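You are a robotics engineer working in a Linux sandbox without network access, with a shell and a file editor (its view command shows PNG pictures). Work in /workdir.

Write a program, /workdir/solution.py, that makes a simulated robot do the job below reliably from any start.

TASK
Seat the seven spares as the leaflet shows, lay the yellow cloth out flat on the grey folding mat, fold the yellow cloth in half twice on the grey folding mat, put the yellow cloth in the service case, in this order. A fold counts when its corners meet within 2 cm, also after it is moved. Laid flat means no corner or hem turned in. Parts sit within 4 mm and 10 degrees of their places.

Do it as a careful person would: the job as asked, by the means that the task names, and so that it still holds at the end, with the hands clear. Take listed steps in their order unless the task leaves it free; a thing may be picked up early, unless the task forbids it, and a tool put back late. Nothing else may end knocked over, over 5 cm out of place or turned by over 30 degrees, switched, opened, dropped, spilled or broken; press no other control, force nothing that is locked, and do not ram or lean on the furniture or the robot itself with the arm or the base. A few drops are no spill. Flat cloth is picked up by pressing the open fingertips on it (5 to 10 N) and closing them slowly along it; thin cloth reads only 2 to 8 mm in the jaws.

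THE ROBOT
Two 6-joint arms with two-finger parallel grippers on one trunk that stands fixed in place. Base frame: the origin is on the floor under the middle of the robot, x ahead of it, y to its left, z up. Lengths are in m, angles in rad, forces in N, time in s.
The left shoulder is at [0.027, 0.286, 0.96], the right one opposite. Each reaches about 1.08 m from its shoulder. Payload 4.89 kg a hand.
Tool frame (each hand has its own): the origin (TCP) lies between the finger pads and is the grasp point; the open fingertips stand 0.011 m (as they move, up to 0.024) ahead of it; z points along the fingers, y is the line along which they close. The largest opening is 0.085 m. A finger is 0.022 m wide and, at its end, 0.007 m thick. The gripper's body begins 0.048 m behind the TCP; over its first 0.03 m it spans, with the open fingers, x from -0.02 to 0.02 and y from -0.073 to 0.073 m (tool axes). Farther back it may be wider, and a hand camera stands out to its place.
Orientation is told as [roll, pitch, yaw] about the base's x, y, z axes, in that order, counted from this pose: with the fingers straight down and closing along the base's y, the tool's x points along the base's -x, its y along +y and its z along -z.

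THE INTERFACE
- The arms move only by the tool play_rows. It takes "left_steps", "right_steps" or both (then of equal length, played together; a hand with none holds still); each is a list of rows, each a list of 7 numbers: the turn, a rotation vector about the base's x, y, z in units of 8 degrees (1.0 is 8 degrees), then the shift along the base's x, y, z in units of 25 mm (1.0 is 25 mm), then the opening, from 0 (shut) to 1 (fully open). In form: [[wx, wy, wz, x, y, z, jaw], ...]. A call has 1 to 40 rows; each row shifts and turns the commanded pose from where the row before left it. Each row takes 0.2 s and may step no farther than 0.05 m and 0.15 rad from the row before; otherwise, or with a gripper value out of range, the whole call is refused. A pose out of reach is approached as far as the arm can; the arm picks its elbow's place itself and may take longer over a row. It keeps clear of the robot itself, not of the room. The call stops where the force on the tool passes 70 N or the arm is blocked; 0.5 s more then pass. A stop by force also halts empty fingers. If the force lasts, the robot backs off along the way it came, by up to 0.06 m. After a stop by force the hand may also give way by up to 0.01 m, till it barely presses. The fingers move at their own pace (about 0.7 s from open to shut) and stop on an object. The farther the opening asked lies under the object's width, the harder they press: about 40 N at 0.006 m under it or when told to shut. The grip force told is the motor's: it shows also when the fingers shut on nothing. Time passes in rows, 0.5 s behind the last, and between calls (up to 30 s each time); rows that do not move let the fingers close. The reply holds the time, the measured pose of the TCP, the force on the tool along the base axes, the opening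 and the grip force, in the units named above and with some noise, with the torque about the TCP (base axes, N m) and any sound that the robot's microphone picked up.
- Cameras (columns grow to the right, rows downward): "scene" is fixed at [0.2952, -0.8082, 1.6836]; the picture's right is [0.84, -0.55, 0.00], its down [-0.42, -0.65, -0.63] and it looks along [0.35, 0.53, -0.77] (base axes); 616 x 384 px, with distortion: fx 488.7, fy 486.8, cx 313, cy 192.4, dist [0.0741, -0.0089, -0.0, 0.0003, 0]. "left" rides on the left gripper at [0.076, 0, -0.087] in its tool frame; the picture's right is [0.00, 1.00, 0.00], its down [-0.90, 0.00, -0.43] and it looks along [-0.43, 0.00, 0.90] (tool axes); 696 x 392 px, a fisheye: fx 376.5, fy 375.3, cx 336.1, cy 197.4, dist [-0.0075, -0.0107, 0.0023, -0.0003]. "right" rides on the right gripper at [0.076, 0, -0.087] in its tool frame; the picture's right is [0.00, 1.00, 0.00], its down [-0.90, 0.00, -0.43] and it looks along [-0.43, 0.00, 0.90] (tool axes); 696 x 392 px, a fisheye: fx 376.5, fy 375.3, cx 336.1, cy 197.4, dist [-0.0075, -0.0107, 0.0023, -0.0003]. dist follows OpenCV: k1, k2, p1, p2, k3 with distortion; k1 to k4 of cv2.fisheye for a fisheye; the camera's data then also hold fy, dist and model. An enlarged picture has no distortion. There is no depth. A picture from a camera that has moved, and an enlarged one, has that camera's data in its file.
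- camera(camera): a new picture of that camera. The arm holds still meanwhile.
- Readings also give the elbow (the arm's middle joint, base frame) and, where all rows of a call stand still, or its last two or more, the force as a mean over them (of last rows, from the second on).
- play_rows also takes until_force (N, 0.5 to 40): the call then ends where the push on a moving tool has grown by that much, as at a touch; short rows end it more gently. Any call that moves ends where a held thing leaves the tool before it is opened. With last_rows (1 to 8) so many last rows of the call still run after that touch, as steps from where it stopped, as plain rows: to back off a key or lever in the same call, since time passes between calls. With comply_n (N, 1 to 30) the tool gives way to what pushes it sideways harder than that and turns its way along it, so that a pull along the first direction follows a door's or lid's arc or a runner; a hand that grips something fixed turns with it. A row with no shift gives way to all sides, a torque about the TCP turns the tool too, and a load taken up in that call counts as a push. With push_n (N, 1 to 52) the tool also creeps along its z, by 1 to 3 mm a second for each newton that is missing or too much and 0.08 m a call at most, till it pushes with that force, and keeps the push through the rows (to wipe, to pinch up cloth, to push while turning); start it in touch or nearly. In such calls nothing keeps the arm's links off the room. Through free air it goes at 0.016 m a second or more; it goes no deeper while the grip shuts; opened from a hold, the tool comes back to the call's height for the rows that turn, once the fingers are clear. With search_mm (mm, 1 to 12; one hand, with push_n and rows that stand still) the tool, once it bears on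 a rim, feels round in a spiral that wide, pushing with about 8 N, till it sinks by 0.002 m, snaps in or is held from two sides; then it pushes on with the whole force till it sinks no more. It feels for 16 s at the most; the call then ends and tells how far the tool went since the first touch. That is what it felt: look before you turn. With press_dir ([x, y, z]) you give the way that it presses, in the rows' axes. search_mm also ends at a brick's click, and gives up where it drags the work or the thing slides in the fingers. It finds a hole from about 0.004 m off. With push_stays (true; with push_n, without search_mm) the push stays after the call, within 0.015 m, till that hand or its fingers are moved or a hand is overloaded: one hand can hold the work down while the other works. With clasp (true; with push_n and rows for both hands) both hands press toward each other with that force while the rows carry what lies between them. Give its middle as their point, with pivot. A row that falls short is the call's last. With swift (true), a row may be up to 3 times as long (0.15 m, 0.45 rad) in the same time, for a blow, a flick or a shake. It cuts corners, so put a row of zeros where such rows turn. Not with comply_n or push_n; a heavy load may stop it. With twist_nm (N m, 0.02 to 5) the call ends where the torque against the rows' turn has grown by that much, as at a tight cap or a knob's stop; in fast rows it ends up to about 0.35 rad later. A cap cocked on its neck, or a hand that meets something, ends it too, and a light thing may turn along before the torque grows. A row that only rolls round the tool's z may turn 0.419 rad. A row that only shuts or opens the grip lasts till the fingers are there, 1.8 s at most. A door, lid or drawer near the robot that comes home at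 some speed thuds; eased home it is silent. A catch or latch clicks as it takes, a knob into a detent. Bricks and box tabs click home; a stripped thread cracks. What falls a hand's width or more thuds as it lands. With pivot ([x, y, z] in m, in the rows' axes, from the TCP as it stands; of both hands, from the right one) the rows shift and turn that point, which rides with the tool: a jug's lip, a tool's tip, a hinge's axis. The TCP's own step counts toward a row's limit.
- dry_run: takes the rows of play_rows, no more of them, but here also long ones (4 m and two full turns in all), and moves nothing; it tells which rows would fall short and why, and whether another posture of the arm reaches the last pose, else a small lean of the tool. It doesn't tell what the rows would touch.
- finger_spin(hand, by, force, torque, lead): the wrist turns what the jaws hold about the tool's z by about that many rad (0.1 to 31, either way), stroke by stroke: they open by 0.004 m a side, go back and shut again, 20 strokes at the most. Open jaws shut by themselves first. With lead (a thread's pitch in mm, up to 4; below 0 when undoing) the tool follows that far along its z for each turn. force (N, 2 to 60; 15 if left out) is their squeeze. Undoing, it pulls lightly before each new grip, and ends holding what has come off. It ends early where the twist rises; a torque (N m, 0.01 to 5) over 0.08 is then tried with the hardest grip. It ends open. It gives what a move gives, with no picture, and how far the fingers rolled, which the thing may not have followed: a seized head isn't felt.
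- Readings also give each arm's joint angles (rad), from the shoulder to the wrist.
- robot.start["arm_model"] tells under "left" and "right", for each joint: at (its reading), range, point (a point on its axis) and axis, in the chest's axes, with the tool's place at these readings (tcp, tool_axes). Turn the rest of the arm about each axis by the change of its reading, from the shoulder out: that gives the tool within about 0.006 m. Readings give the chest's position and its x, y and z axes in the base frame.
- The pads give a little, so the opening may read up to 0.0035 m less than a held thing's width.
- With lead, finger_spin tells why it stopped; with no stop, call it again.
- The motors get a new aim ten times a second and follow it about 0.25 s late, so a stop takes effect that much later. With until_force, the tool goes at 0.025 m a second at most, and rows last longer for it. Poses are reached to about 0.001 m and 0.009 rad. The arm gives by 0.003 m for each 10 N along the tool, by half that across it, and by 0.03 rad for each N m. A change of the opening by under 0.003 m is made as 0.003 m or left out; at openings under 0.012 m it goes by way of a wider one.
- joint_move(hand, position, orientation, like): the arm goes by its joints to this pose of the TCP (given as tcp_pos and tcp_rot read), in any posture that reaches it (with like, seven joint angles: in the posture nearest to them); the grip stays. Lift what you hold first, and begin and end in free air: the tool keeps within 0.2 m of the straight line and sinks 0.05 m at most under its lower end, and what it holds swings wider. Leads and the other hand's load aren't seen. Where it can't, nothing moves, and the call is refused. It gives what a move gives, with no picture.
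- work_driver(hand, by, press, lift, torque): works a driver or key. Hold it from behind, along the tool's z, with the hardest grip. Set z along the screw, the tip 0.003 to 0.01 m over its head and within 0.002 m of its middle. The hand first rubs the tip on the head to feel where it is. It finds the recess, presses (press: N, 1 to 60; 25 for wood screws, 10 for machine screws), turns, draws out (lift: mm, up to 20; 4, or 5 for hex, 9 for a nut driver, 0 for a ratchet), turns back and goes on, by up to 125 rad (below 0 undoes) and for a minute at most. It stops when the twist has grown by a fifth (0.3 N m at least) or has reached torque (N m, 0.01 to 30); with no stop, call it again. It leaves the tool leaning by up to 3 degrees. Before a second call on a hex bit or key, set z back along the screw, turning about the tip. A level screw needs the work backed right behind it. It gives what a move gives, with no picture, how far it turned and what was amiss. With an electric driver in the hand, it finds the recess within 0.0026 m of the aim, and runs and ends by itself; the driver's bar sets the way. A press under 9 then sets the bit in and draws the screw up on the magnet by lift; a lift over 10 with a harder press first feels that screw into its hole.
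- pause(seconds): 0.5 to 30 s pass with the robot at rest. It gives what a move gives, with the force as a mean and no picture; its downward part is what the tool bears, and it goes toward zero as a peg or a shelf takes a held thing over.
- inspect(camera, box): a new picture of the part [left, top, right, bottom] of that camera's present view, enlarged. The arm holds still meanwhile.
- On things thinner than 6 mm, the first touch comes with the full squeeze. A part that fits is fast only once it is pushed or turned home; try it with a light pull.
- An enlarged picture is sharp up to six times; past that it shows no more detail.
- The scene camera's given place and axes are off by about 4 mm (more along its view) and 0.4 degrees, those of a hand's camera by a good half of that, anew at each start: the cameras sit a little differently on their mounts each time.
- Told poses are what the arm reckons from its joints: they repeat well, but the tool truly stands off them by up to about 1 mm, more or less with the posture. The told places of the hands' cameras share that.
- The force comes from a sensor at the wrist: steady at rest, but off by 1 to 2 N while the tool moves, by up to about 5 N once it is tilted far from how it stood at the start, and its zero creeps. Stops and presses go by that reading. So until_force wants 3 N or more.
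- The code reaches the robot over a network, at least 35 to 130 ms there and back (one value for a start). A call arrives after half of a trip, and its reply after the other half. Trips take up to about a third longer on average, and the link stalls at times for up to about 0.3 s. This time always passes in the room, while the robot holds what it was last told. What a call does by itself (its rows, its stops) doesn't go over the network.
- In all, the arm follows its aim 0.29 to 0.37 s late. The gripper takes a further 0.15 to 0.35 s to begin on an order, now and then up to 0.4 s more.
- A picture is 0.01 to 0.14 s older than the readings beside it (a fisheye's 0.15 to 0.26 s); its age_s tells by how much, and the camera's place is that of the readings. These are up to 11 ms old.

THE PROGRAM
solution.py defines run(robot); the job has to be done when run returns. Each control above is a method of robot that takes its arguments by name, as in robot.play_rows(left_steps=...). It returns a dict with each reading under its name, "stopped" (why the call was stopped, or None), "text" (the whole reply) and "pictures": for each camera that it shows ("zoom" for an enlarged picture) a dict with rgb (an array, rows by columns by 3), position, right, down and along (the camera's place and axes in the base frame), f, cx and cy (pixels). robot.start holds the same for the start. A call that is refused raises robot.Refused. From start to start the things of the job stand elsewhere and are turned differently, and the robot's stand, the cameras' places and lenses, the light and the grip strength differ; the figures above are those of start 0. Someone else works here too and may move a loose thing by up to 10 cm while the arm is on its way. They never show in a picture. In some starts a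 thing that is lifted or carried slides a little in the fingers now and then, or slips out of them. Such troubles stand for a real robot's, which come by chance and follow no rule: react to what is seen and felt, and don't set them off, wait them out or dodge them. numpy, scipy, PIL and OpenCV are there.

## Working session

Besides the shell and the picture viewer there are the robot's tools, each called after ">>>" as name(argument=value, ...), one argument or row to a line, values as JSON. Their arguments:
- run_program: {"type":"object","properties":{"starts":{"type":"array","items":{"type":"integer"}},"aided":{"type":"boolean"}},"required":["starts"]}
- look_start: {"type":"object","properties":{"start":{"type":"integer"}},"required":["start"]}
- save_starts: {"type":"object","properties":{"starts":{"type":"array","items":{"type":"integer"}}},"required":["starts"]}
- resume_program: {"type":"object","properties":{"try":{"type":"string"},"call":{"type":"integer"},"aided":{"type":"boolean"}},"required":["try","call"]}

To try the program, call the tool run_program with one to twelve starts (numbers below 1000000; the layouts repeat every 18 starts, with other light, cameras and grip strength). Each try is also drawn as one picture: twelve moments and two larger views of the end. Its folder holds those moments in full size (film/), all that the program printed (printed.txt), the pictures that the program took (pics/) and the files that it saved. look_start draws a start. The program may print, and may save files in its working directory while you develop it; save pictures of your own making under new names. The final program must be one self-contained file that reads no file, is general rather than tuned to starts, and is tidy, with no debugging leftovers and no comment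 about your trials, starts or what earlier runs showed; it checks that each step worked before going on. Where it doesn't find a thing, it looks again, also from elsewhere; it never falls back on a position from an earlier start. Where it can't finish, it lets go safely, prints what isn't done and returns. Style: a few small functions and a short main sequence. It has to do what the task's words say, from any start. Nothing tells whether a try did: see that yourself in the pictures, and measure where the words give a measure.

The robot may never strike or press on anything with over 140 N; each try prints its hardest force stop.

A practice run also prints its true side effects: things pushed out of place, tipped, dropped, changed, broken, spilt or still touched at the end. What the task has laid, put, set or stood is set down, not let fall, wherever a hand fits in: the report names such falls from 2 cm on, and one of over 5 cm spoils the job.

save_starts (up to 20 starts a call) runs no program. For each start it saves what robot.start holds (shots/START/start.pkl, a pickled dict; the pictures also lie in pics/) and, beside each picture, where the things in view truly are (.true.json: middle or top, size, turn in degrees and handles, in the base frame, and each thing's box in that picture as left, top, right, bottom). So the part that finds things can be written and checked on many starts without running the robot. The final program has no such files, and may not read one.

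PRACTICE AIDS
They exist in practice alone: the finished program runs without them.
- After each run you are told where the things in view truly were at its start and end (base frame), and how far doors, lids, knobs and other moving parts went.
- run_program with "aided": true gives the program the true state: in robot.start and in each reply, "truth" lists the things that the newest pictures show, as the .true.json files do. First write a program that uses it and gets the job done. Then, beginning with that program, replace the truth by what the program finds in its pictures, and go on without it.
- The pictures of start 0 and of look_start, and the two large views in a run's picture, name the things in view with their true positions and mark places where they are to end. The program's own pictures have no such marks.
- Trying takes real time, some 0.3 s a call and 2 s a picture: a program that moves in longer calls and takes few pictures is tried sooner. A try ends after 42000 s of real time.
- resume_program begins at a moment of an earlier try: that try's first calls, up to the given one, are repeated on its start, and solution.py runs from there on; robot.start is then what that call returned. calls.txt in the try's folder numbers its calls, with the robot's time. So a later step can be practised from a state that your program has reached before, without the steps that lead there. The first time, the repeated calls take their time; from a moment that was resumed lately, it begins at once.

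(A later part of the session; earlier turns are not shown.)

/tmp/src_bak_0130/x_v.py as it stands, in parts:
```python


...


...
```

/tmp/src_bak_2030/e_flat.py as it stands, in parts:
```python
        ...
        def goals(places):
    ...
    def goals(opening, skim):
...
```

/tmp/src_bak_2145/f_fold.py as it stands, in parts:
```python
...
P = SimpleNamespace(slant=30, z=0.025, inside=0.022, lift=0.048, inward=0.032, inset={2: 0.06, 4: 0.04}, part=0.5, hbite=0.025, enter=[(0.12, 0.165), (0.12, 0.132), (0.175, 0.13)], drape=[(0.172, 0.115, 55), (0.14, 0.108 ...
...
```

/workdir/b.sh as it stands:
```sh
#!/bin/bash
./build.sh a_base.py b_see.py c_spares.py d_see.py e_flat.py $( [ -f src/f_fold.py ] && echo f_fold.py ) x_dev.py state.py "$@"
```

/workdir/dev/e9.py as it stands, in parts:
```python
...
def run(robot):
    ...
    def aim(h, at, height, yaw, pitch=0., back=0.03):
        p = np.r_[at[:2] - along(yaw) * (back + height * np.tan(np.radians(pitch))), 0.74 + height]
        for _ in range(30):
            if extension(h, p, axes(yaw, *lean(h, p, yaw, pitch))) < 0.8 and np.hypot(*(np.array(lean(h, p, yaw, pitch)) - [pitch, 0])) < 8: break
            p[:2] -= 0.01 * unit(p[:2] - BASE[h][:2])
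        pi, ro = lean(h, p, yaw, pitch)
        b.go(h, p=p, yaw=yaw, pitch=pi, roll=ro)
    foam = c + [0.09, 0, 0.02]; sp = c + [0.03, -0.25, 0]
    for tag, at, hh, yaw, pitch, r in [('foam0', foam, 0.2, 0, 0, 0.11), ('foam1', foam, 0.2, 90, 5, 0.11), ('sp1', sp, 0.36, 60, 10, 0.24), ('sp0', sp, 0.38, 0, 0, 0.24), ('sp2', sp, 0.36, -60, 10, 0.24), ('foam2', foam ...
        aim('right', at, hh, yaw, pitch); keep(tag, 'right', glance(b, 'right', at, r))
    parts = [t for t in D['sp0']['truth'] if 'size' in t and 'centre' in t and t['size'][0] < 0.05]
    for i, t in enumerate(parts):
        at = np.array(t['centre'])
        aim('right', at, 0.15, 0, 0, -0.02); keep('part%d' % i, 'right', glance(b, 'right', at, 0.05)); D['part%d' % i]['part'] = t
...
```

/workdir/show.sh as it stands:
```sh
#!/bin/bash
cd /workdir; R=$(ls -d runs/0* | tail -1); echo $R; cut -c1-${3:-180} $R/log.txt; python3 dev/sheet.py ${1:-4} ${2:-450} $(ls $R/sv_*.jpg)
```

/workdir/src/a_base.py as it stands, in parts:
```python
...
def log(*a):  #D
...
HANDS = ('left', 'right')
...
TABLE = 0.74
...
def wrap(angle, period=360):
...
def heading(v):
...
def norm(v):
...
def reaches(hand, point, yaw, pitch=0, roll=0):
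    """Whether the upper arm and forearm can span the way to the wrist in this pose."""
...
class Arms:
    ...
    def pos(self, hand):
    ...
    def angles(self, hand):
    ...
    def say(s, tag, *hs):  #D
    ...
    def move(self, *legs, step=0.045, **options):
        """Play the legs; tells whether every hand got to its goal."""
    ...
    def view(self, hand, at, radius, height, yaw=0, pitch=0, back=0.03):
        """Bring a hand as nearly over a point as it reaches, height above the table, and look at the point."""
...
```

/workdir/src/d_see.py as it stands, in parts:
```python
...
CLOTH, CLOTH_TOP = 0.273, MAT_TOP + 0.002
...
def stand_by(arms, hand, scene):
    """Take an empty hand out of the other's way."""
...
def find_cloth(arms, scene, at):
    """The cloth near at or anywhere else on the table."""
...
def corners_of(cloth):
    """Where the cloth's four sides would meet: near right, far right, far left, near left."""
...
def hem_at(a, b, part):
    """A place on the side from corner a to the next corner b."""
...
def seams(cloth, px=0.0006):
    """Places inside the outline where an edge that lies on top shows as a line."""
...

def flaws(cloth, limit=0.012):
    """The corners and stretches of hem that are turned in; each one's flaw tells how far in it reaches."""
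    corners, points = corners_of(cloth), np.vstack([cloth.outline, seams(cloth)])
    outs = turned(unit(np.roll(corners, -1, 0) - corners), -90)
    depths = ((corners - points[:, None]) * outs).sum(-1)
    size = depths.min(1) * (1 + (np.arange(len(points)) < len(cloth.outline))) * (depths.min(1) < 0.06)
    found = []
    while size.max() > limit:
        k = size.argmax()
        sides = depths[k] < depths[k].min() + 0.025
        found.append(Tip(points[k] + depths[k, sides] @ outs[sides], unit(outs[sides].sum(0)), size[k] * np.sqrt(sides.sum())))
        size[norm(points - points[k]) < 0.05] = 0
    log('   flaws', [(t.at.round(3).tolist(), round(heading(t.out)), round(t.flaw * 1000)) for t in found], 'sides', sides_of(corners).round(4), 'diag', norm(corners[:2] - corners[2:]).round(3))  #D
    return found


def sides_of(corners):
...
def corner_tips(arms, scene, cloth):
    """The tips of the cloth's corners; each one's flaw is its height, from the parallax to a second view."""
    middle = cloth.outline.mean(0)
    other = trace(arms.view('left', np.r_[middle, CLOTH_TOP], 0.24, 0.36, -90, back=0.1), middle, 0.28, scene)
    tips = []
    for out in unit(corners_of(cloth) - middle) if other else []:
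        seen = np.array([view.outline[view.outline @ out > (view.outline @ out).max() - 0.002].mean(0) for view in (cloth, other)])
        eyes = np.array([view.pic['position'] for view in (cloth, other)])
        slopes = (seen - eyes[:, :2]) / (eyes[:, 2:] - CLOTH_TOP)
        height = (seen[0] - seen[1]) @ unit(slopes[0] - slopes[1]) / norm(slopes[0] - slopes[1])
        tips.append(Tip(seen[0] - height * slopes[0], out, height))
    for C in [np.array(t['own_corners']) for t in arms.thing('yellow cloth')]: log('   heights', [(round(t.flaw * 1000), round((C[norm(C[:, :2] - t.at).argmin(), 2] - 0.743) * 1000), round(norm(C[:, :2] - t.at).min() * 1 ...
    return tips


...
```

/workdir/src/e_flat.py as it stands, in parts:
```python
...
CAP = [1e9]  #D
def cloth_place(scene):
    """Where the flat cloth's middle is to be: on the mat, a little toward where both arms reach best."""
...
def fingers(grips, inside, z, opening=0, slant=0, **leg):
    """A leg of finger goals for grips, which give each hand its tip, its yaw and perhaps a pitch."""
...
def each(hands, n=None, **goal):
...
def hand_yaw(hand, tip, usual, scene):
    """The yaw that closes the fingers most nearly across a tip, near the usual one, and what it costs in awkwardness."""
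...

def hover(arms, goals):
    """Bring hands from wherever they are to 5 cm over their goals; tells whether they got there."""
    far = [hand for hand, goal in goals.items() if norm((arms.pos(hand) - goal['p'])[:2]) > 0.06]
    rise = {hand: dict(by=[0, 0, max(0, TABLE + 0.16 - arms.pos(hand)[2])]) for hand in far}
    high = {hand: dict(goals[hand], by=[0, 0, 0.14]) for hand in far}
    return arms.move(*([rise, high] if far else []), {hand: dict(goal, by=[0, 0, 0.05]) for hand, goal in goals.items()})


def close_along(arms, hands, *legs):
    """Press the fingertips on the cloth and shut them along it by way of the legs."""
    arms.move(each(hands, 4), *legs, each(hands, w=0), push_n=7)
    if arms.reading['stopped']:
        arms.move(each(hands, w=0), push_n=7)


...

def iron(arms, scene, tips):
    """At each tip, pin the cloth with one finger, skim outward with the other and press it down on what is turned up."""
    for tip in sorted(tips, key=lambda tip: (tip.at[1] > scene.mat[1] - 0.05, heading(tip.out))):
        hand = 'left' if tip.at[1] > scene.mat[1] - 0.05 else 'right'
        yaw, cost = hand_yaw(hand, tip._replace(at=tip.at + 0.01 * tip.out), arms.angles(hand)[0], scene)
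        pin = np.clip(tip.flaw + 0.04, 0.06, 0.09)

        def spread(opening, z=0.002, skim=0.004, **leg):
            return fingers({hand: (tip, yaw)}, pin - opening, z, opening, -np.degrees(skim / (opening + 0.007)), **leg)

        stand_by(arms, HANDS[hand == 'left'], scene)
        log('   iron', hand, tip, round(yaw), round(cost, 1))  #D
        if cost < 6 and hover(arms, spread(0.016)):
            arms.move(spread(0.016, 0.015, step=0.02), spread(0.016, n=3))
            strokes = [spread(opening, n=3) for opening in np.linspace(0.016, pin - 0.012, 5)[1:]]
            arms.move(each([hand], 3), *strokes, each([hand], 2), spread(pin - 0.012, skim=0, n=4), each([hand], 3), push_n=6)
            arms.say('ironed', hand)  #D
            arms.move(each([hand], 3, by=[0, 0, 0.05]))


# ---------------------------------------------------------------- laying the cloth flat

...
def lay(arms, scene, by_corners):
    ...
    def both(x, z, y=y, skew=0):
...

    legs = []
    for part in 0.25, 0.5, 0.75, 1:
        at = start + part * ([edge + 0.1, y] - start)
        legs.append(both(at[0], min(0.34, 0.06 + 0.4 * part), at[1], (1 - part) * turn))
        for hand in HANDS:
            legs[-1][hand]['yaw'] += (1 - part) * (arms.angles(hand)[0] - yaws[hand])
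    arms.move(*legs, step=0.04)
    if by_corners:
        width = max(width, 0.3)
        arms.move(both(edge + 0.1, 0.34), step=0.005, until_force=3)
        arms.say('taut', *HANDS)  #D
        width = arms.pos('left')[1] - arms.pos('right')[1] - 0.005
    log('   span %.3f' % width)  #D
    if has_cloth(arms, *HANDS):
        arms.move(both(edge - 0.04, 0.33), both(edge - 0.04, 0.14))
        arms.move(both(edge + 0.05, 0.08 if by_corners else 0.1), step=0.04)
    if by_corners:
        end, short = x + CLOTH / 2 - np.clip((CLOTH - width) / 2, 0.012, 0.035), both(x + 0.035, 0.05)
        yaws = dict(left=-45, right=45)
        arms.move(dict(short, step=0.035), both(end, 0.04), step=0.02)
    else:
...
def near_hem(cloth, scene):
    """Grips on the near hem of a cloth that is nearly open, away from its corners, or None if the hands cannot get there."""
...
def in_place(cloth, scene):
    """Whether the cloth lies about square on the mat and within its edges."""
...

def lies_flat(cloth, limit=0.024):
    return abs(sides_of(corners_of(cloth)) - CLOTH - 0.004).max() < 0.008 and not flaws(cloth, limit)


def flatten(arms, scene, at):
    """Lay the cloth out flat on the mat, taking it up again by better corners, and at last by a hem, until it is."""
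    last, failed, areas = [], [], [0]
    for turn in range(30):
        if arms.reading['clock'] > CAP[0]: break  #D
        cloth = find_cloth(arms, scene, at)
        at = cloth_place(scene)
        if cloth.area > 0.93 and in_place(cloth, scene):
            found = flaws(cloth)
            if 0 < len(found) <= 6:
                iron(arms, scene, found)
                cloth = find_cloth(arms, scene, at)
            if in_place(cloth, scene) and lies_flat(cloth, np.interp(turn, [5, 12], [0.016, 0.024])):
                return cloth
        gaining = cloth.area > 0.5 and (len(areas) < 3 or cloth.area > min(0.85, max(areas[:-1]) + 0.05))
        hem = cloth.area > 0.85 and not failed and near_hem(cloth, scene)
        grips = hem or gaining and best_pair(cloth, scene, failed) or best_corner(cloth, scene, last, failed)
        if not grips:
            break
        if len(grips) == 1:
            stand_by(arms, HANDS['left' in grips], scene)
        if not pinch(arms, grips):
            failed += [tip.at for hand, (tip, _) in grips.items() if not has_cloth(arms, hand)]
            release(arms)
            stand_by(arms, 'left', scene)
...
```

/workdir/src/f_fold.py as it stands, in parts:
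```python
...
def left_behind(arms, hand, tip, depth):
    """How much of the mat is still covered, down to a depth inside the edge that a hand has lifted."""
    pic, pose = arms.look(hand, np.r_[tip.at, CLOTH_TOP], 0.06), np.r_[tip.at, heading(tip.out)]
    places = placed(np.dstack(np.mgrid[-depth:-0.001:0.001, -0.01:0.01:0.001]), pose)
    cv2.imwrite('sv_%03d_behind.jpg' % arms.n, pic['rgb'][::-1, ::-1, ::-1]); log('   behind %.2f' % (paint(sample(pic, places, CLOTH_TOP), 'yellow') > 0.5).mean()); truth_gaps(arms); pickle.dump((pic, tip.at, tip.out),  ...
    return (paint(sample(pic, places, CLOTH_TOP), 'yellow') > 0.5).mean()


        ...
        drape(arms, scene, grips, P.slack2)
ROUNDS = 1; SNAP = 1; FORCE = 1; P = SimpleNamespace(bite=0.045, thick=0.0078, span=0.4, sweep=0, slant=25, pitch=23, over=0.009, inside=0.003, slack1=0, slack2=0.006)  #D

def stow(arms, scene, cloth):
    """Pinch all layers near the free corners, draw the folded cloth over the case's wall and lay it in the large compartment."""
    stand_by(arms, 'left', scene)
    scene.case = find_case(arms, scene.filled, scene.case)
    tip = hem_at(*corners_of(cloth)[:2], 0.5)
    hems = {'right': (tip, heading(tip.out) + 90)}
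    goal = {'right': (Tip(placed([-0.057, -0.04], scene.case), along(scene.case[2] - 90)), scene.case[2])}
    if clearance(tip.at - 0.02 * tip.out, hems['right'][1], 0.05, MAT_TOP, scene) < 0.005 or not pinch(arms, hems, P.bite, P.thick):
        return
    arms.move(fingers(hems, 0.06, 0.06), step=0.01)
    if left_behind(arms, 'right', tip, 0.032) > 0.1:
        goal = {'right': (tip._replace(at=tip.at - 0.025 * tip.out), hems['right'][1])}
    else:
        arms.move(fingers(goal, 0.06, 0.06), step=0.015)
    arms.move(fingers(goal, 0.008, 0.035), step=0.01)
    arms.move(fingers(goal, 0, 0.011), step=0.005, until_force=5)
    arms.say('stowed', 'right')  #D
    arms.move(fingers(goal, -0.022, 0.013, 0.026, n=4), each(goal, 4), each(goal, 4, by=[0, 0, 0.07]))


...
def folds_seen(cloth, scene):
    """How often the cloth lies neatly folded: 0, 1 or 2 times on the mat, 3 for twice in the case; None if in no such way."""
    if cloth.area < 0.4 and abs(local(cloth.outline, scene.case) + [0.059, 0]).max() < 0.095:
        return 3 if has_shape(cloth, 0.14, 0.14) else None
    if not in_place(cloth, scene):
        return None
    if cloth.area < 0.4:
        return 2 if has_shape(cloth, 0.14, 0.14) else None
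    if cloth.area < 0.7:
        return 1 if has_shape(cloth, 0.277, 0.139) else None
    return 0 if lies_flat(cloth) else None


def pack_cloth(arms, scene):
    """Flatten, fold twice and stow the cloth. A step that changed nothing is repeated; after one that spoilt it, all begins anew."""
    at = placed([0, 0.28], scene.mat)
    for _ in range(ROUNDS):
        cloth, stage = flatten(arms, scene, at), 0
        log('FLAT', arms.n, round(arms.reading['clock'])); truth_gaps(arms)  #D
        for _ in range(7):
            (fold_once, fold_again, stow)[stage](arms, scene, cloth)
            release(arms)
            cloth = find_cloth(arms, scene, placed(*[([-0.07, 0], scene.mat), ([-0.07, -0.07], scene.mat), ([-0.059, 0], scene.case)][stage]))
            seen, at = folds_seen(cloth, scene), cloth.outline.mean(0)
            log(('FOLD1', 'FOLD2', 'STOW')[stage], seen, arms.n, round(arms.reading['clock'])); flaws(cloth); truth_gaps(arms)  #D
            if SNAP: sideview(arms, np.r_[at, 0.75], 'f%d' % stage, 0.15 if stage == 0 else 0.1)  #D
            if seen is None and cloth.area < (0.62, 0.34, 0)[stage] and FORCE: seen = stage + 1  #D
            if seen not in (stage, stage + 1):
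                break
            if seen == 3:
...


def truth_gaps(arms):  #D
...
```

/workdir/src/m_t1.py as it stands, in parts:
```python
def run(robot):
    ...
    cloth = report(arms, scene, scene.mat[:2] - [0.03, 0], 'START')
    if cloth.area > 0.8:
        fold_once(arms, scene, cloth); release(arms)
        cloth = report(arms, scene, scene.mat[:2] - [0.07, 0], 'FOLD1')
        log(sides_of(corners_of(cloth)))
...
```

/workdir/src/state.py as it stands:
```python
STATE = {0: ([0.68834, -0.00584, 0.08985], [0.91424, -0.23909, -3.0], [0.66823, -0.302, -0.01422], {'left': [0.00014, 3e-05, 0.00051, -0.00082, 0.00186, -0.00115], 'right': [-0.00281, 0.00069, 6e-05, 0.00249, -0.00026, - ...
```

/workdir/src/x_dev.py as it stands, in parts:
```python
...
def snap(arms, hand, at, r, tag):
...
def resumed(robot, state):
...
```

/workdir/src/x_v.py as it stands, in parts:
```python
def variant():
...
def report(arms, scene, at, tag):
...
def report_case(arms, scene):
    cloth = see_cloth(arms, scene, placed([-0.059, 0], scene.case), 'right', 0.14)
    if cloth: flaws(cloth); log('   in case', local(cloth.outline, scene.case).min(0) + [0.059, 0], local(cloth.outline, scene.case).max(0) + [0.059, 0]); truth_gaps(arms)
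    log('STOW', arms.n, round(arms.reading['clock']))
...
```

View /tmp/a.png

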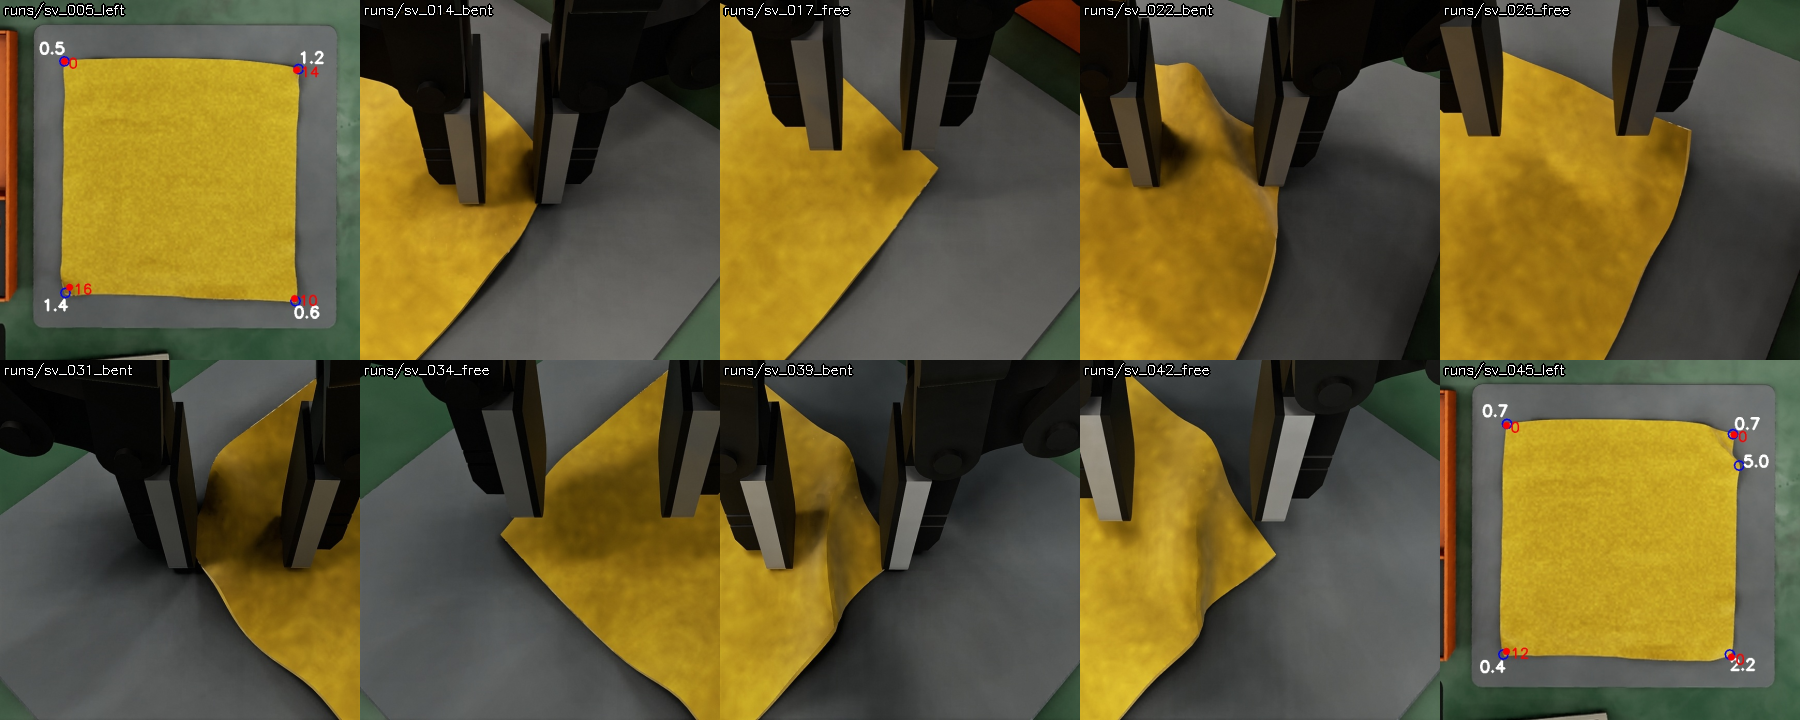

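```bash
cd /workdir; for s in 36 53; do echo == $s; grep -E "   cloth|flaws|iron " runs/081_start$s/log.txt | awk '/area 0.9|area 1.0/{f=1} f' | sed -E 's/\[\[.*//; s/diag.*//; s/Tip\(at=array//; s/, out.*//' | cut -c1-170; done
```

```text
== 36
   cloth 161 left area 0.93 0.91 
   cloth 179 left area 0.93 0.91 
   flaws [([0.817, 0.12], 43, 85), ([0.84, -0.131], -38, 65), ([0.557, 0.158], 127, 62), ([0.799, 0.102], 43, 45), ([0.548, -0.137], -135, 33), ([0.732, 0.114], 74, 17), 
   cloth 197 left area 0.99 0.96 
   flaws [([0.815, 0.01], -3, 39), ([0.807, -0.158], -47, 39), ([0.81, -0.094], -3, 16), ([0.82, 0.114], 43, 22)] sides [0.2678 0.2729 0.2778 0.2742] 
   iron right ([ 0.8075, -0.1584])
   iron right ([ 0.81  , -0.0942])
   iron left ([0.8151, 0.0103])
   iron left ([0.8195, 0.1142])
   cloth 218 left area 1.00 0.98 
   flaws [([0.816, -0.057], -1, 41), ([0.817, 0.012], -1, 40), ([0.815, -0.159], -46, 40)] sides [0.2749 0.2737 0.2753 0.2743] 
   cloth 236 left area 1.00 0.97 
   flaws [([0.539, -0.142], -135, 33), ([0.818, 0.129], 44, 30), ([0.81, -0.146], -46, 29), ([0.812, -0.07], -2, 18)] sides [0.27   0.2751 0.28   0.2755] 
   iron right ([ 0.5388, -0.1423])
   iron right ([ 0.8096, -0.1463])
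   iron right ([ 0.8118, -0.07  ])
   iron left ([0.8183, 0.1286])
   cloth 257 left area 1.00 0.97 
   cloth 275 left area 1.00 0.98 
   flaws [([0.814, -0.15], -48, 31), ([0.826, 0.122], 42, 30), ([0.823, 0.048], -2, 18)] sides [0.2765 0.2723 0.2732 0.276 ] 
   iron right ([ 0.8142, -0.1503])
   iron left ([0.8228, 0.0481])
   iron left ([0.8265, 0.122 ])
   cloth 292 left area 1.01 0.99 
   flaws [([0.824, 0.01], -4, 42)] sides [0.2752 0.2736 0.2772 0.2753] 
== 53
   cloth 232 left area 0.97 0.95 
   flaws [([0.645, 0.284], 46, 34)] sides [0.2613 0.2693 0.2759 0.2722] 
   iron left ([0.6446, 0.2845])
   cloth 239 left area 0.98 0.96 
   cloth 257 left area 0.98 0.95 
   flaws [([0.641, 0.269], 46, 22), ([0.647, 0.053], 2, 13), ([0.368, 0.27], 136, 18)] sides [0.2711 0.2604 0.2731 0.2785] 
   iron right ([0.6466, 0.0529])
   iron left ([0.6411, 0.2694])
   iron left ([0.3678, 0.2703])
   cloth 274 left area 0.98 0.96 
   cloth 292 left area 0.94 0.92 
   flaws [([0.641, 0.108], 2, 34), ([0.647, 0.024], -40, 39), ([0.635, 0.278], 47, 32), ([0.64, 0.157], 2, 21), ([0.361, 0.264], 139, 23)] sides [0.2598 0.2523 0.276  0.2
   iron right ([0.6471, 0.0235])
   iron left ([0.641 , 0.1082])
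   iron left ([0.6396, 0.157 ])
   iron left ([0.6354, 0.2778])
   iron left ([0.3607, 0.2638])
   cloth 317 left area 0.96 0.94 
```

```bash
cd /workdir; cp -r src /tmp/src_bak_0350; python3 - <<'E'
p='/workdir/src/d_see.py'; s=open(p).read()
s=s.replace('''def flaws(cloth, limit=0.012):
    """The corners and stretches of hem that are turned in; each one's flaw tells how far in it reaches."""
    corners, points = corners_of(cloth), np.vstack([cloth.outline, seams(cloth)])
''','''def flaws(cloth, limit, marks=()):
    """The corners and hems that are turned in, by the outline and marks inside it; each flaw tells how far in it reaches."""
    corners, points = corners_of(cloth), np.vstack([cloth.outline, *marks])
''')
s=s.replace("(view.outline @ out).max() - 0.002]","(view.outline @ out).max() - 0.0012]")
open(p,'w').write(s)

p='/workdir/src/e_flat.py'; s=open(p).read()
a=s.index("def hover("); b=s.index("def close_along(")
s=s[:a]+'''def hover(arms, goals):
    """Bring hands from wherever they are to 5 cm over their goals; tells whether they got there."""
    far = {hand: norm((arms.pos(hand) - goal['p'])[:2]) > 0.06 for hand, goal in goals.items()}
    rise = {hand: dict(by=[0, 0, max(0, TABLE + 0.06 + 0.1 * far[hand] - arms.pos(hand)[2])]) for hand in goals}
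    high = [{hand: dict(goals[hand], by=[0, 0, 0.14]) for hand in goals if far[hand]}] * any(far.values())
    return arms.move(rise, *high, {hand: dict(goal, by=[0, 0, 0.05]) for hand, goal in goals.items()})


'''+s[b:]
a=s.index("def iron("); b=s.index("# ---------------------------------------------------------------- laying the cloth flat")
s=s[:a]+'''def visit(arms, scene, tips):
    """For each tip that can be got at, a grip of the nearer hand, with the other one out of its way."""
    for tip in sorted(tips, key=lambda tip: (tip.at[1] > scene.mat[1] - 0.05, heading(tip.out))):
        hand = 'left' if tip.at[1] > scene.mat[1] - 0.05 else 'right'
        yaw, cost = hand_yaw(hand, tip._replace(at=tip.at + 0.01 * tip.out), arms.angles(hand)[0], scene)
        log('   visit', hand, tip.at, round(heading(tip.out)), round(tip.flaw * 1000), round(yaw), round(cost, 1))  #D
        if cost < 6:
            stand_by(arms, HANDS[hand == 'left'], scene)
            yield {hand: (tip, yaw)}, tip.flaw


def iron(arms, grip, depth):
    """Pin the cloth with one finger, skim outward with the other and press it down on what is turned up."""
    def spread(opening, z=0.002, skim=0.004, **leg):
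        return fingers(grip, pin - opening, z, opening, -np.degrees(skim / (opening + 0.007)), **leg)

    pin = np.clip(depth + 0.04, 0.06, 0.09)
    if hover(arms, spread(0.016)):
        arms.move(spread(0.016, 0.015, step=0.02), spread(0.016, n=3))
        strokes = [spread(opening, n=3) for opening in np.linspace(0.016, pin - 0.012, 5)[1:]]
        arms.move(each(grip, 3), *strokes, each(grip, 2), spread(pin - 0.012, skim=0, n=4), each(grip, 3), push_n=6)
        arms.move(each(grip, 3, by=[0, 0, 0.05]))


def uncurl(arms, grip, height):
    """Bend a raised corner the other way: press its tip down and push it back a little, so that the cloth behind it arches."""
    inside, push = 0.004 - 0.6 * height, np.clip(height, 0.007, 0.012)
    if hover(arms, fingers(grip, inside + 0.02, 0, 0.026)):
        path = (0.02, 0.02, 2), (0.016, 0.012, 2), (0.002, 0.005, 4), (0, 0.004, 1)
        arms.move(*[fingers(grip, inside + more, z, 0.026, n=n) for more, z, n in path])
        arms.move(each(grip, 4), fingers(grip, inside + push, 0.003, 0.026 - push, n=4), each(grip, 4), push_n=6)
        arms.move(each(grip, 3, by=[0, 0, 0.05]))


'''+s[b:]
s=s.replace('''    if by_corners:
        width = max(width, 0.3)
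        arms.move(both(edge + 0.1, 0.34), step=0.005, until_force=3)
        arms.say('taut', *HANDS)  #D
        width = arms.pos('left')[1] - arms.pos('right')[1] - 0.005
''','''    log('   span before %.3f' % width)  #D
    width = max(width, 0.3) if by_corners else width + 0.015
    arms.move(both(edge + 0.1, 0.34), step=0.005, until_force=3)
    arms.say('taut', *HANDS)  #D
    width = arms.pos('left')[1] - arms.pos('right')[1] - 0.005
''')
a=s.index("def lies_flat("); b=s.index("def flatten(")
s=s[:a]+'''def lies_flat(cloth, scene):
    return in_place(cloth, scene) and abs(sides_of(corners_of(cloth)) - CLOTH - 0.003).max() < 0.011 and not flaws(cloth, 0.018)


def smooth(arms, scene, cloth):
    """Iron out what is turned in on the open cloth and flatten its raised corners; gives the cloth as it then lies."""
    turned_in = flaws(cloth, 0.012, seams(cloth))
    if 0 < len(turned_in) <= 6:
        for job in visit(arms, scene, turned_in):
            iron(arms, *job)
        cloth = find_cloth(arms, scene, cloth_place(scene))
    for _ in range(2):
        raised = lies_flat(cloth, scene) and [tip for tip in corner_tips(arms, scene, cloth) if tip.flaw > P.raised]
        if not raised:
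            break
        for job in visit(arms, scene, raised):
            uncurl(arms, *job)
        cloth = find_cloth(arms, scene, cloth_place(scene))
    return cloth


'''+s[b:]
a=s.index("    for turn in range(30):"); b=s.index("        grips = hem or gaining")
s=s[:a]+'''    for _ in range(30):
        if arms.reading['clock'] > CAP[0]: break  #D
        cloth = find_cloth(arms, scene, at)
        at = cloth_place(scene)
        if cloth.area > 0.93 and in_place(cloth, scene):
            cloth = smooth(arms, scene, cloth)
            if lies_flat(cloth, scene):
                return cloth
        gaining = cloth.area > 0.5 and (len(areas) < 3 or cloth.area > min(0.94 + 0.1 * (len(areas) > 6), max(areas[:-1]) + 0.04))
        hem = gaining and cloth.area > 0.85 and not failed and near_hem(cloth, scene)
'''+s[b:]
open(p,'w').write(s)

p='/workdir/src/f_fold.py'; s=open(p).read()
s=s.replace('''    arms.move(fingers(hems, 0.06, 0.06), step=0.01)
    if left_behind(arms, 'right', tip, 0.032) > 0.1:
        goal = {'right': (tip._replace(at=tip.at - 0.025 * tip.out), hems['right'][1])}
    else:
        arms.move(fingers(goal, 0.06, 0.06), step=0.015)
''','''    arms.move(fingers(hems, 0.06, 0.06, step=0.01), fingers(goal, 0.06, 0.06, step=0.015))
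''')
s=s.replace("return 0 if lies_flat(cloth) else None","return 0 if lies_flat(cloth, scene) else None").replace("; flaws(cloth); truth_gaps","; truth_gaps")
s=s.replace("span=0.4, sweep=0, ","span=0.46, sweep=0.015, raised=0.005, ")
open(p,'w').write(s)
p='/workdir/src/x_v.py'; s=open(p).read()
s=s.replace("flaws(cloth); truth_gaps(arms)\n","flaws(cloth, 0.012); truth_gaps(arms)\n").replace("if cloth: flaws(cloth);","if cloth: flaws(cloth, 0.012);")
open(p,'w').write(s)
p='/workdir/src/m_t1.py'; s=open(p).read()
s=s.replace("    if cloth.area > 0.8:\n","    if cloth.area > 0.8:\n        cloth = smooth(arms, scene, cloth); truth_gaps(arms); log('SMOOTH', arms.n)\n")
open(p,'w').write(s)
E
./b.sh x_v.py m_t1.py; echo "s=46, upto=2" > queue.txt
```

```text
1580 solution.py
```

>>> resume_program(
  try="081_start46",
  call=134,
  aided=true,
)

```text
start 46: the program ran to its end; ended at 472 s after 87 calls; force stops 0; side effects: none; picture: runs/085_start46/film.png
truly, at the start (base frame, m): oil bottle middle [0.764, -0.508, 0.782], turned 168.0 degrees; grease pot middle [0.708, -0.406, 0.762], turned 177.0 degrees; filter cartridge middle [0.862, -0.275, 0.764], turned -8.0 degrees; spare relay middle [0.506, -0.426, 0.762], turned 57.0 degrees; shock absorber middle [0.662, -0.48, 0.77], turned -15.0 degrees; suction cup middle [0.529, -0.496, 0.761], turned -21.0 degrees; suction cup middle [0.713, -0.599, 0.761], turned -133.0 degrees; yellow cloth middle [0.73, 0.33, 0.758], its own corners [[0.724, 0.414, 0.741], [0.71, 0.339, 0.742], [0.743, 0.205, 0.743], [0.643, 0.31, 0.741]], 29% lying open; grey folding mat top [0.688, 0.043, 0.742], turned -90.0 degrees; case top [0.611, -0.25, 0.744], turned -90.0 degrees; service case middle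 [0.67, -0.25, 0.752], turned -90.0 degrees
truly, at the end (base frame, m): oil bottle middle [0.764, -0.508, 0.782], turned 168.0 degrees; grease pot middle [0.708, -0.406, 0.762], turned 177.0 degrees; filter cartridge middle [0.862, -0.275, 0.764], turned -8.0 degrees; spare relay middle [0.506, -0.426, 0.762], turned 57.0 degrees; shock absorber middle [0.662, -0.48, 0.77], turned -15.0 degrees; suction cup middle [0.529, -0.496, 0.761], turned -21.0 degrees; suction cup middle [0.713, -0.599, 0.761], turned -133.0 degrees; yellow cloth middle [0.613, 0.064, 0.747], its own corners [[0.674, 0.13, 0.752], [0.666, 0.13, 0.743], [0.681, 0.126, 0.743], [0.682, 0.125, 0.745]], 27% lying open; grey folding mat top [0.688, 0.043, 0.742], turned -90.0 degrees; case top [0.611, -0.25, 0.744], turned -90.0 degrees; service case middle [0.67, -0.25, 0.752], turned -90.0 degrees
```

```bash
cd /workdir; ./show.sh 5 360 | grep -v "   cloth\|snap\| bent \|   edge\| up \|slid"
```

```text
runs/085_start46
VARIANT s=46, upto=2
   flaws [([0.552, 0.175], 134, 20)] sides [0.2741 0.2716 0.2812 0.2723] diag [0.391 0.386]
   GAPS [265, 267, 263, 272, 386, 367] 2d [264, 267, 263, 271, 386, 367] z [ 0. 16. 10. 14.] 0.98
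START 5 259
   flaws [([0.552, 0.175], 134, 20)] sides [0.2741 0.2716 0.2812 0.2723] diag [0.391 0.386]
   visit left [0.5517 0.1753] 134 20 44 0.0
   flaws [] sides [0.2742 0.2717 0.2807 0.2719] diag [0.391 0.386]
   heights [(-2, 0, 0), (11, 16, 1), (6, 10, 2), (7, 14, 1)]
   visit right [ 0.815 -0.093] -47 11 43 0.0
   visit left [0.827  0.1701] 43 6 -47 0.0
   visit left [0.5604 0.1727] 135 7 -135 0.4
   flaws [] sides [0.2762 0.2717 0.2796 0.2723] diag [0.39  0.388]
   heights [(-1, 0, 1), (3, 6, 2), (-3, 0, 2), (5, 10, 1)]
   visit left [0.5618 0.1715] 134 5 -136 0.0
   GAPS [268, 265, 265, 270, 384, 371] 2d [268, 265, 265, 270, 384, 371] z [ 0.  6.  0. 10.] 0.98
SMOOTH 42
 46  368s( 261) gathered left  p=[0.8151 0.0331 0.7829] a=[-1. -0. -0.] w=0.0023 F=[-0.4  0.3  0. ] g=20
 46  368s( 261) gathered right p=[0.5595 0.0388 0.7828] a=[-1. -0. -0.] w=0.0023 F=[ 0.2  0.3 -0.4] g=21
   side 50 hang [[[0.818, -0.069, 0.773], [0.841, 0.196, 0.783], [0.808, 0.2, 0.773], [0.809, -0.068, 0.773]]]
 51  380s( 336) draped   left  p=[0.5379 0.1903 0.7771] a=[ 90.   0. -45.] w=0.0023 F=[ 1.3  0.5 -1.4] g=20
 51  380s( 336) draped   right p=[ 0.5384 -0.0655  0.7784] a=[ 90.  -0. -45.] w=0.0023 F=[ 0.2  1.4 -0.1] g=21
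   flaws [] sides [0.1384 0.2759 0.1395 0.2801] diag [0.312 0.309]
   GAPS [268, 270, 14, 3, 271, 267] 2d [268, 270, 5, 1, 271, 267] z [ 3. 13.  0.  0.] 0.51
FOLD1 56 395
[0.1384 0.2759 0.1395 0.2801]
 67  416s( 436) rocked   left  p=[0.6744 0.0642 0.7678] a=[-180.   23.   -0.] w=0.0429 F=[-3.   0.6  7.9] g=1
 71  427s( 500) hems     left  p=[0.6753 0.0637 0.785 ] a=[-180.   23.    0.] w=0.0036 F=[-1.3  0.5  1.2] g=21
   behind 0.08
   GAPS [230, 239, 13, 4, 236, 233] 2d [230, 239, 7, 3, 236, 233] z [ 3. 12.  1.  0.] 0.48
 77  445s( 594) gathered right p=[0.5464 0.0624 0.7837] a=[ 0. 15.  0.] w=0.0043 F=[ 0.1  0.2 -0.2] g=2
   side 80 hang [[[0.827, 0.134, 0.782], [0.778, 0.123, 0.789], [0.816, 0.129, 0.77], [0.817, 0.127, 0.772]]]
 81  457s( 676) draped   left  p=[0.5397 0.1259 0.7796] a=[-90.  23.  45.] w=0.0033 F=[ 1.6  0.8 -0.6] g=21
 81  457s( 676) draped   right p=[0.5385 0.0034 0.7794] a=[ 90.  15. -45.] w=0.0033 F=[ 0.6  1.  -0.3] g=21
   flaws [] sides [0.1428 0.1412 0.1436 0.1342] diag [0.199 0.199]
   GAPS [12, 2, 16, 12, 12, 17] 2d [8, 1, 16, 9, 8, 17] z [9. 0. 0. 2.] 0.27
FOLD2 86 472
   side 87 e [[[0.674, 0.13, 0.752], [0.666, 0.13, 0.743], [0.681, 0.126, 0.743], [0.682, 0.125, 0.745]]]
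```

View /tmp/a.png

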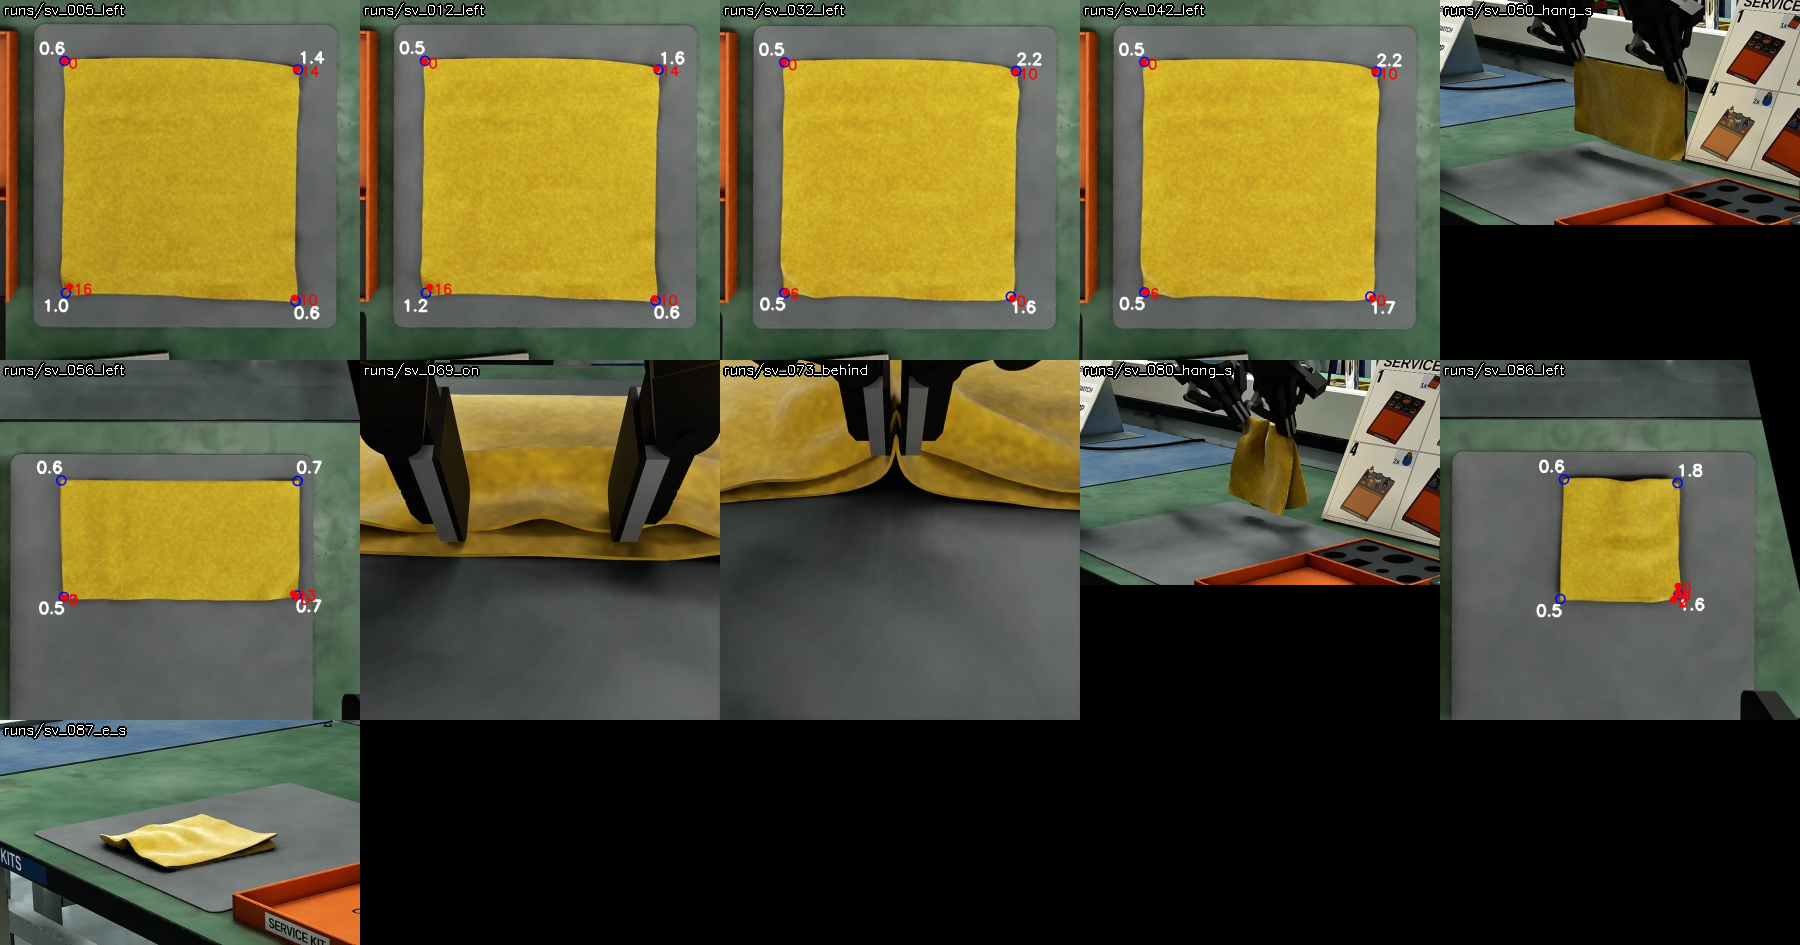

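```bash
cd /workdir; cat > src/m_t3.py <<'E'


def square_up(arms, scene, cloth, part, depth, side=1):
    C = corners_of(cloth)
    tip = hem_at(C[side], C[side + 1], part)
    grip = {'left': (tip, wrap(heading(tip.out) - 90 + 60, 180) - 60)}
    hover(arms, fingers(grip, -0.012, 0.001, 0.06, 17))
    arms.move(fingers(grip, -0.012, 0.012, 0.06, 17, step=0.015), fingers(grip, -0.012, P.z, 0.06, 17, n=3), fingers(grip, depth, P.z, 0.06, 17, step=0.003), each(grip, 2))
    arms.say('pushed', 'left')
    snap(arms, 'left', np.r_[tip.at - 0.01 * tip.out, 0.75], 0.05, 'push')
    arms.move(fingers(grip, -0.012, 0.002, 0.06, 17, n=3), each(grip, 2, by=[0, 0, 0.05]))
    snap(arms, 'left', np.r_[tip.at - 0.01 * tip.out, 0.75], 0.05, 'free'); truth_gaps(arms)


def run(robot):
    vars(P).update(vars(variant()))
    arms, scene = resumed(robot, STATE[P.s])
    cloth = report(arms, scene, scene.mat[:2] - [0.07, 0], 'START')
    for job in P.jobs:
        log('JOB', job)
        square_up(arms, scene, cloth, *job)
    report(arms, scene, scene.mat[:2] - [0.07, 0], 'END')
E
./b.sh x_v.py m_t3.py; echo "s=46, z=0.001, jobs=[(0.88, 0.008), (0.88, 0.014), (0.88, 0.02)]" > queue.txt
```

```text
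1583 solution.py
```

>>> resume_program(
  try="085_start46",
  call=220,
  aided=true,
)

```text
start 46: the program ran to its end; ended at 510 s after 29 calls; force stops 0; side effects: none; picture: runs/086_start46/film.png
truly, at the start (base frame, m): oil bottle middle [0.764, -0.508, 0.782], turned 168.0 degrees; grease pot middle [0.708, -0.406, 0.762], turned 177.0 degrees; filter cartridge middle [0.862, -0.275, 0.764], turned -8.0 degrees; spare relay middle [0.506, -0.426, 0.762], turned 57.0 degrees; shock absorber middle [0.662, -0.48, 0.77], turned -15.0 degrees; suction cup middle [0.529, -0.496, 0.761], turned -21.0 degrees; suction cup middle [0.713, -0.599, 0.761], turned -133.0 degrees; yellow cloth middle [0.73, 0.33, 0.758], its own corners [[0.724, 0.414, 0.741], [0.71, 0.339, 0.742], [0.743, 0.205, 0.743], [0.643, 0.31, 0.741]], 29% lying open; grey folding mat top [0.688, 0.043, 0.742], turned -90.0 degrees; case top [0.611, -0.25, 0.744], turned -90.0 degrees; service case middle [0.67, -0.25, 0.752], turned -90.0 degrees
truly, at the end (base frame, m): oil bottle middle [0.764, -0.508, 0.782], turned 168.0 degrees; grease pot middle [0.708, -0.406, 0.762], turned 177.0 degrees; filter cartridge middle [0.862, -0.275, 0.764], turned -8.0 degrees; spare relay middle [0.506, -0.426, 0.762], turned 57.0 degrees; shock absorber middle [0.662, -0.48, 0.77], turned -15.0 degrees; suction cup middle [0.529, -0.496, 0.761], turned -21.0 degrees; suction cup middle [0.713, -0.599, 0.761], turned -133.0 degrees; yellow cloth middle [0.612, 0.064, 0.747], its own corners [[0.672, 0.13, 0.757], [0.665, 0.13, 0.743], [0.676, 0.127, 0.743], [0.677, 0.126, 0.744]], 26% lying open; grey folding mat top [0.688, 0.043, 0.742], turned -90.0 degrees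; case top [0.611, -0.25, 0.744], turned -90.0 degrees; service case middle [0.67, -0.25, 0.752], turned -90.0 degrees
```

```bash
cd /workdir; tail -3 runs/085_start46/calls.txt | cut -c1-150; ./show.sh 4 450 | grep -v "   cloth\| bent \|   edge\| up \|slid"
```

```text
219 471.7 s pause
220 471.8 s inspect
221 472.2 s inspect
runs/086_start46
VARIANT s=46, z=0.001, jobs=[(0.88, 0.008), (0.88, 0.014), (0.88, 0.02)]
   flaws [] sides [0.1433 0.1412 0.1433 0.1338] diag [0.198 0.199]
   GAPS [12, 2, 16, 12, 12, 17] 2d [8, 1, 16, 9, 8, 17] z [9. 0. 0. 2.] 0.27
START 5 474
JOB (0.88, 0.008)
  7  482s( 679) pushed   left  p=[0.6532 0.1141 0.7717] a=[-91.   0. -17.] w=0.0604 F=[-0.4 -0.2  1.2] g=0
   snap 9 push 0.26 [[0.67, 0.13, 0.76], [0.666, 0.13, 0.743], [0.675, 0.127, 0.743], [0.676, 0.124, 0.745]]
   snap 12 free 0.26 [[0.673, 0.13, 0.754], [0.666, 0.13, 0.743], [0.679, 0.127, 0.743], [0.679, 0.125, 0.745]]
   GAPS [13, 3, 13, 12, 13, 14] 2d [7, 2, 13, 8, 7, 14] z [11.  0.  0.  2.] 0.26
JOB (0.88, 0.014)
 14  491s( 703) pushed   left  p=[0.6473 0.1151 0.7716] a=[-91.  -0. -17.] w=0.0604 F=[-0.9 -0.3  0.9] g=0
   snap 16 push 0.26 [[0.669, 0.127, 0.769], [0.664, 0.128, 0.743], [0.669, 0.127, 0.749], [0.671, 0.124, 0.751]]
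   snap 19 free 0.26 [[0.673, 0.129, 0.756], [0.666, 0.13, 0.743], [0.678, 0.127, 0.743], [0.679, 0.125, 0.744]]
   GAPS [15, 2, 12, 14, 14, 14] 2d [7, 2, 12, 7, 5, 14] z [13.  0.  0.  1.] 0.26
JOB (0.88, 0.02)
 21  501s( 726) pushed   left  p=[0.6416 0.115  0.771 ] a=[-91.  -0. -17.] w=0.0604 F=[-0.5  0.   1.3] g=0
   snap 23 push 0.26 [[0.669, 0.129, 0.766], [0.659, 0.127, 0.743], [0.663, 0.126, 0.744], [0.665, 0.125, 0.747]]
   snap 26 free 0.26 [[0.672, 0.13, 0.757], [0.665, 0.13, 0.743], [0.676, 0.127, 0.743], [0.677, 0.126, 0.744]]
   GAPS [16, 2, 11, 14, 15, 13] 2d [7, 1, 11, 6, 5, 13] z [14.  0.  0.  1.] 0.26
   flaws [] sides [0.1432 0.1411 0.1412 0.134 ] diag [0.196 0.2  ]
   GAPS [16, 2, 11, 14, 15, 13] 2d [7, 1, 11, 6, 5, 13] z [14.  0.  0.  1.] 0.26
END 29 510
```

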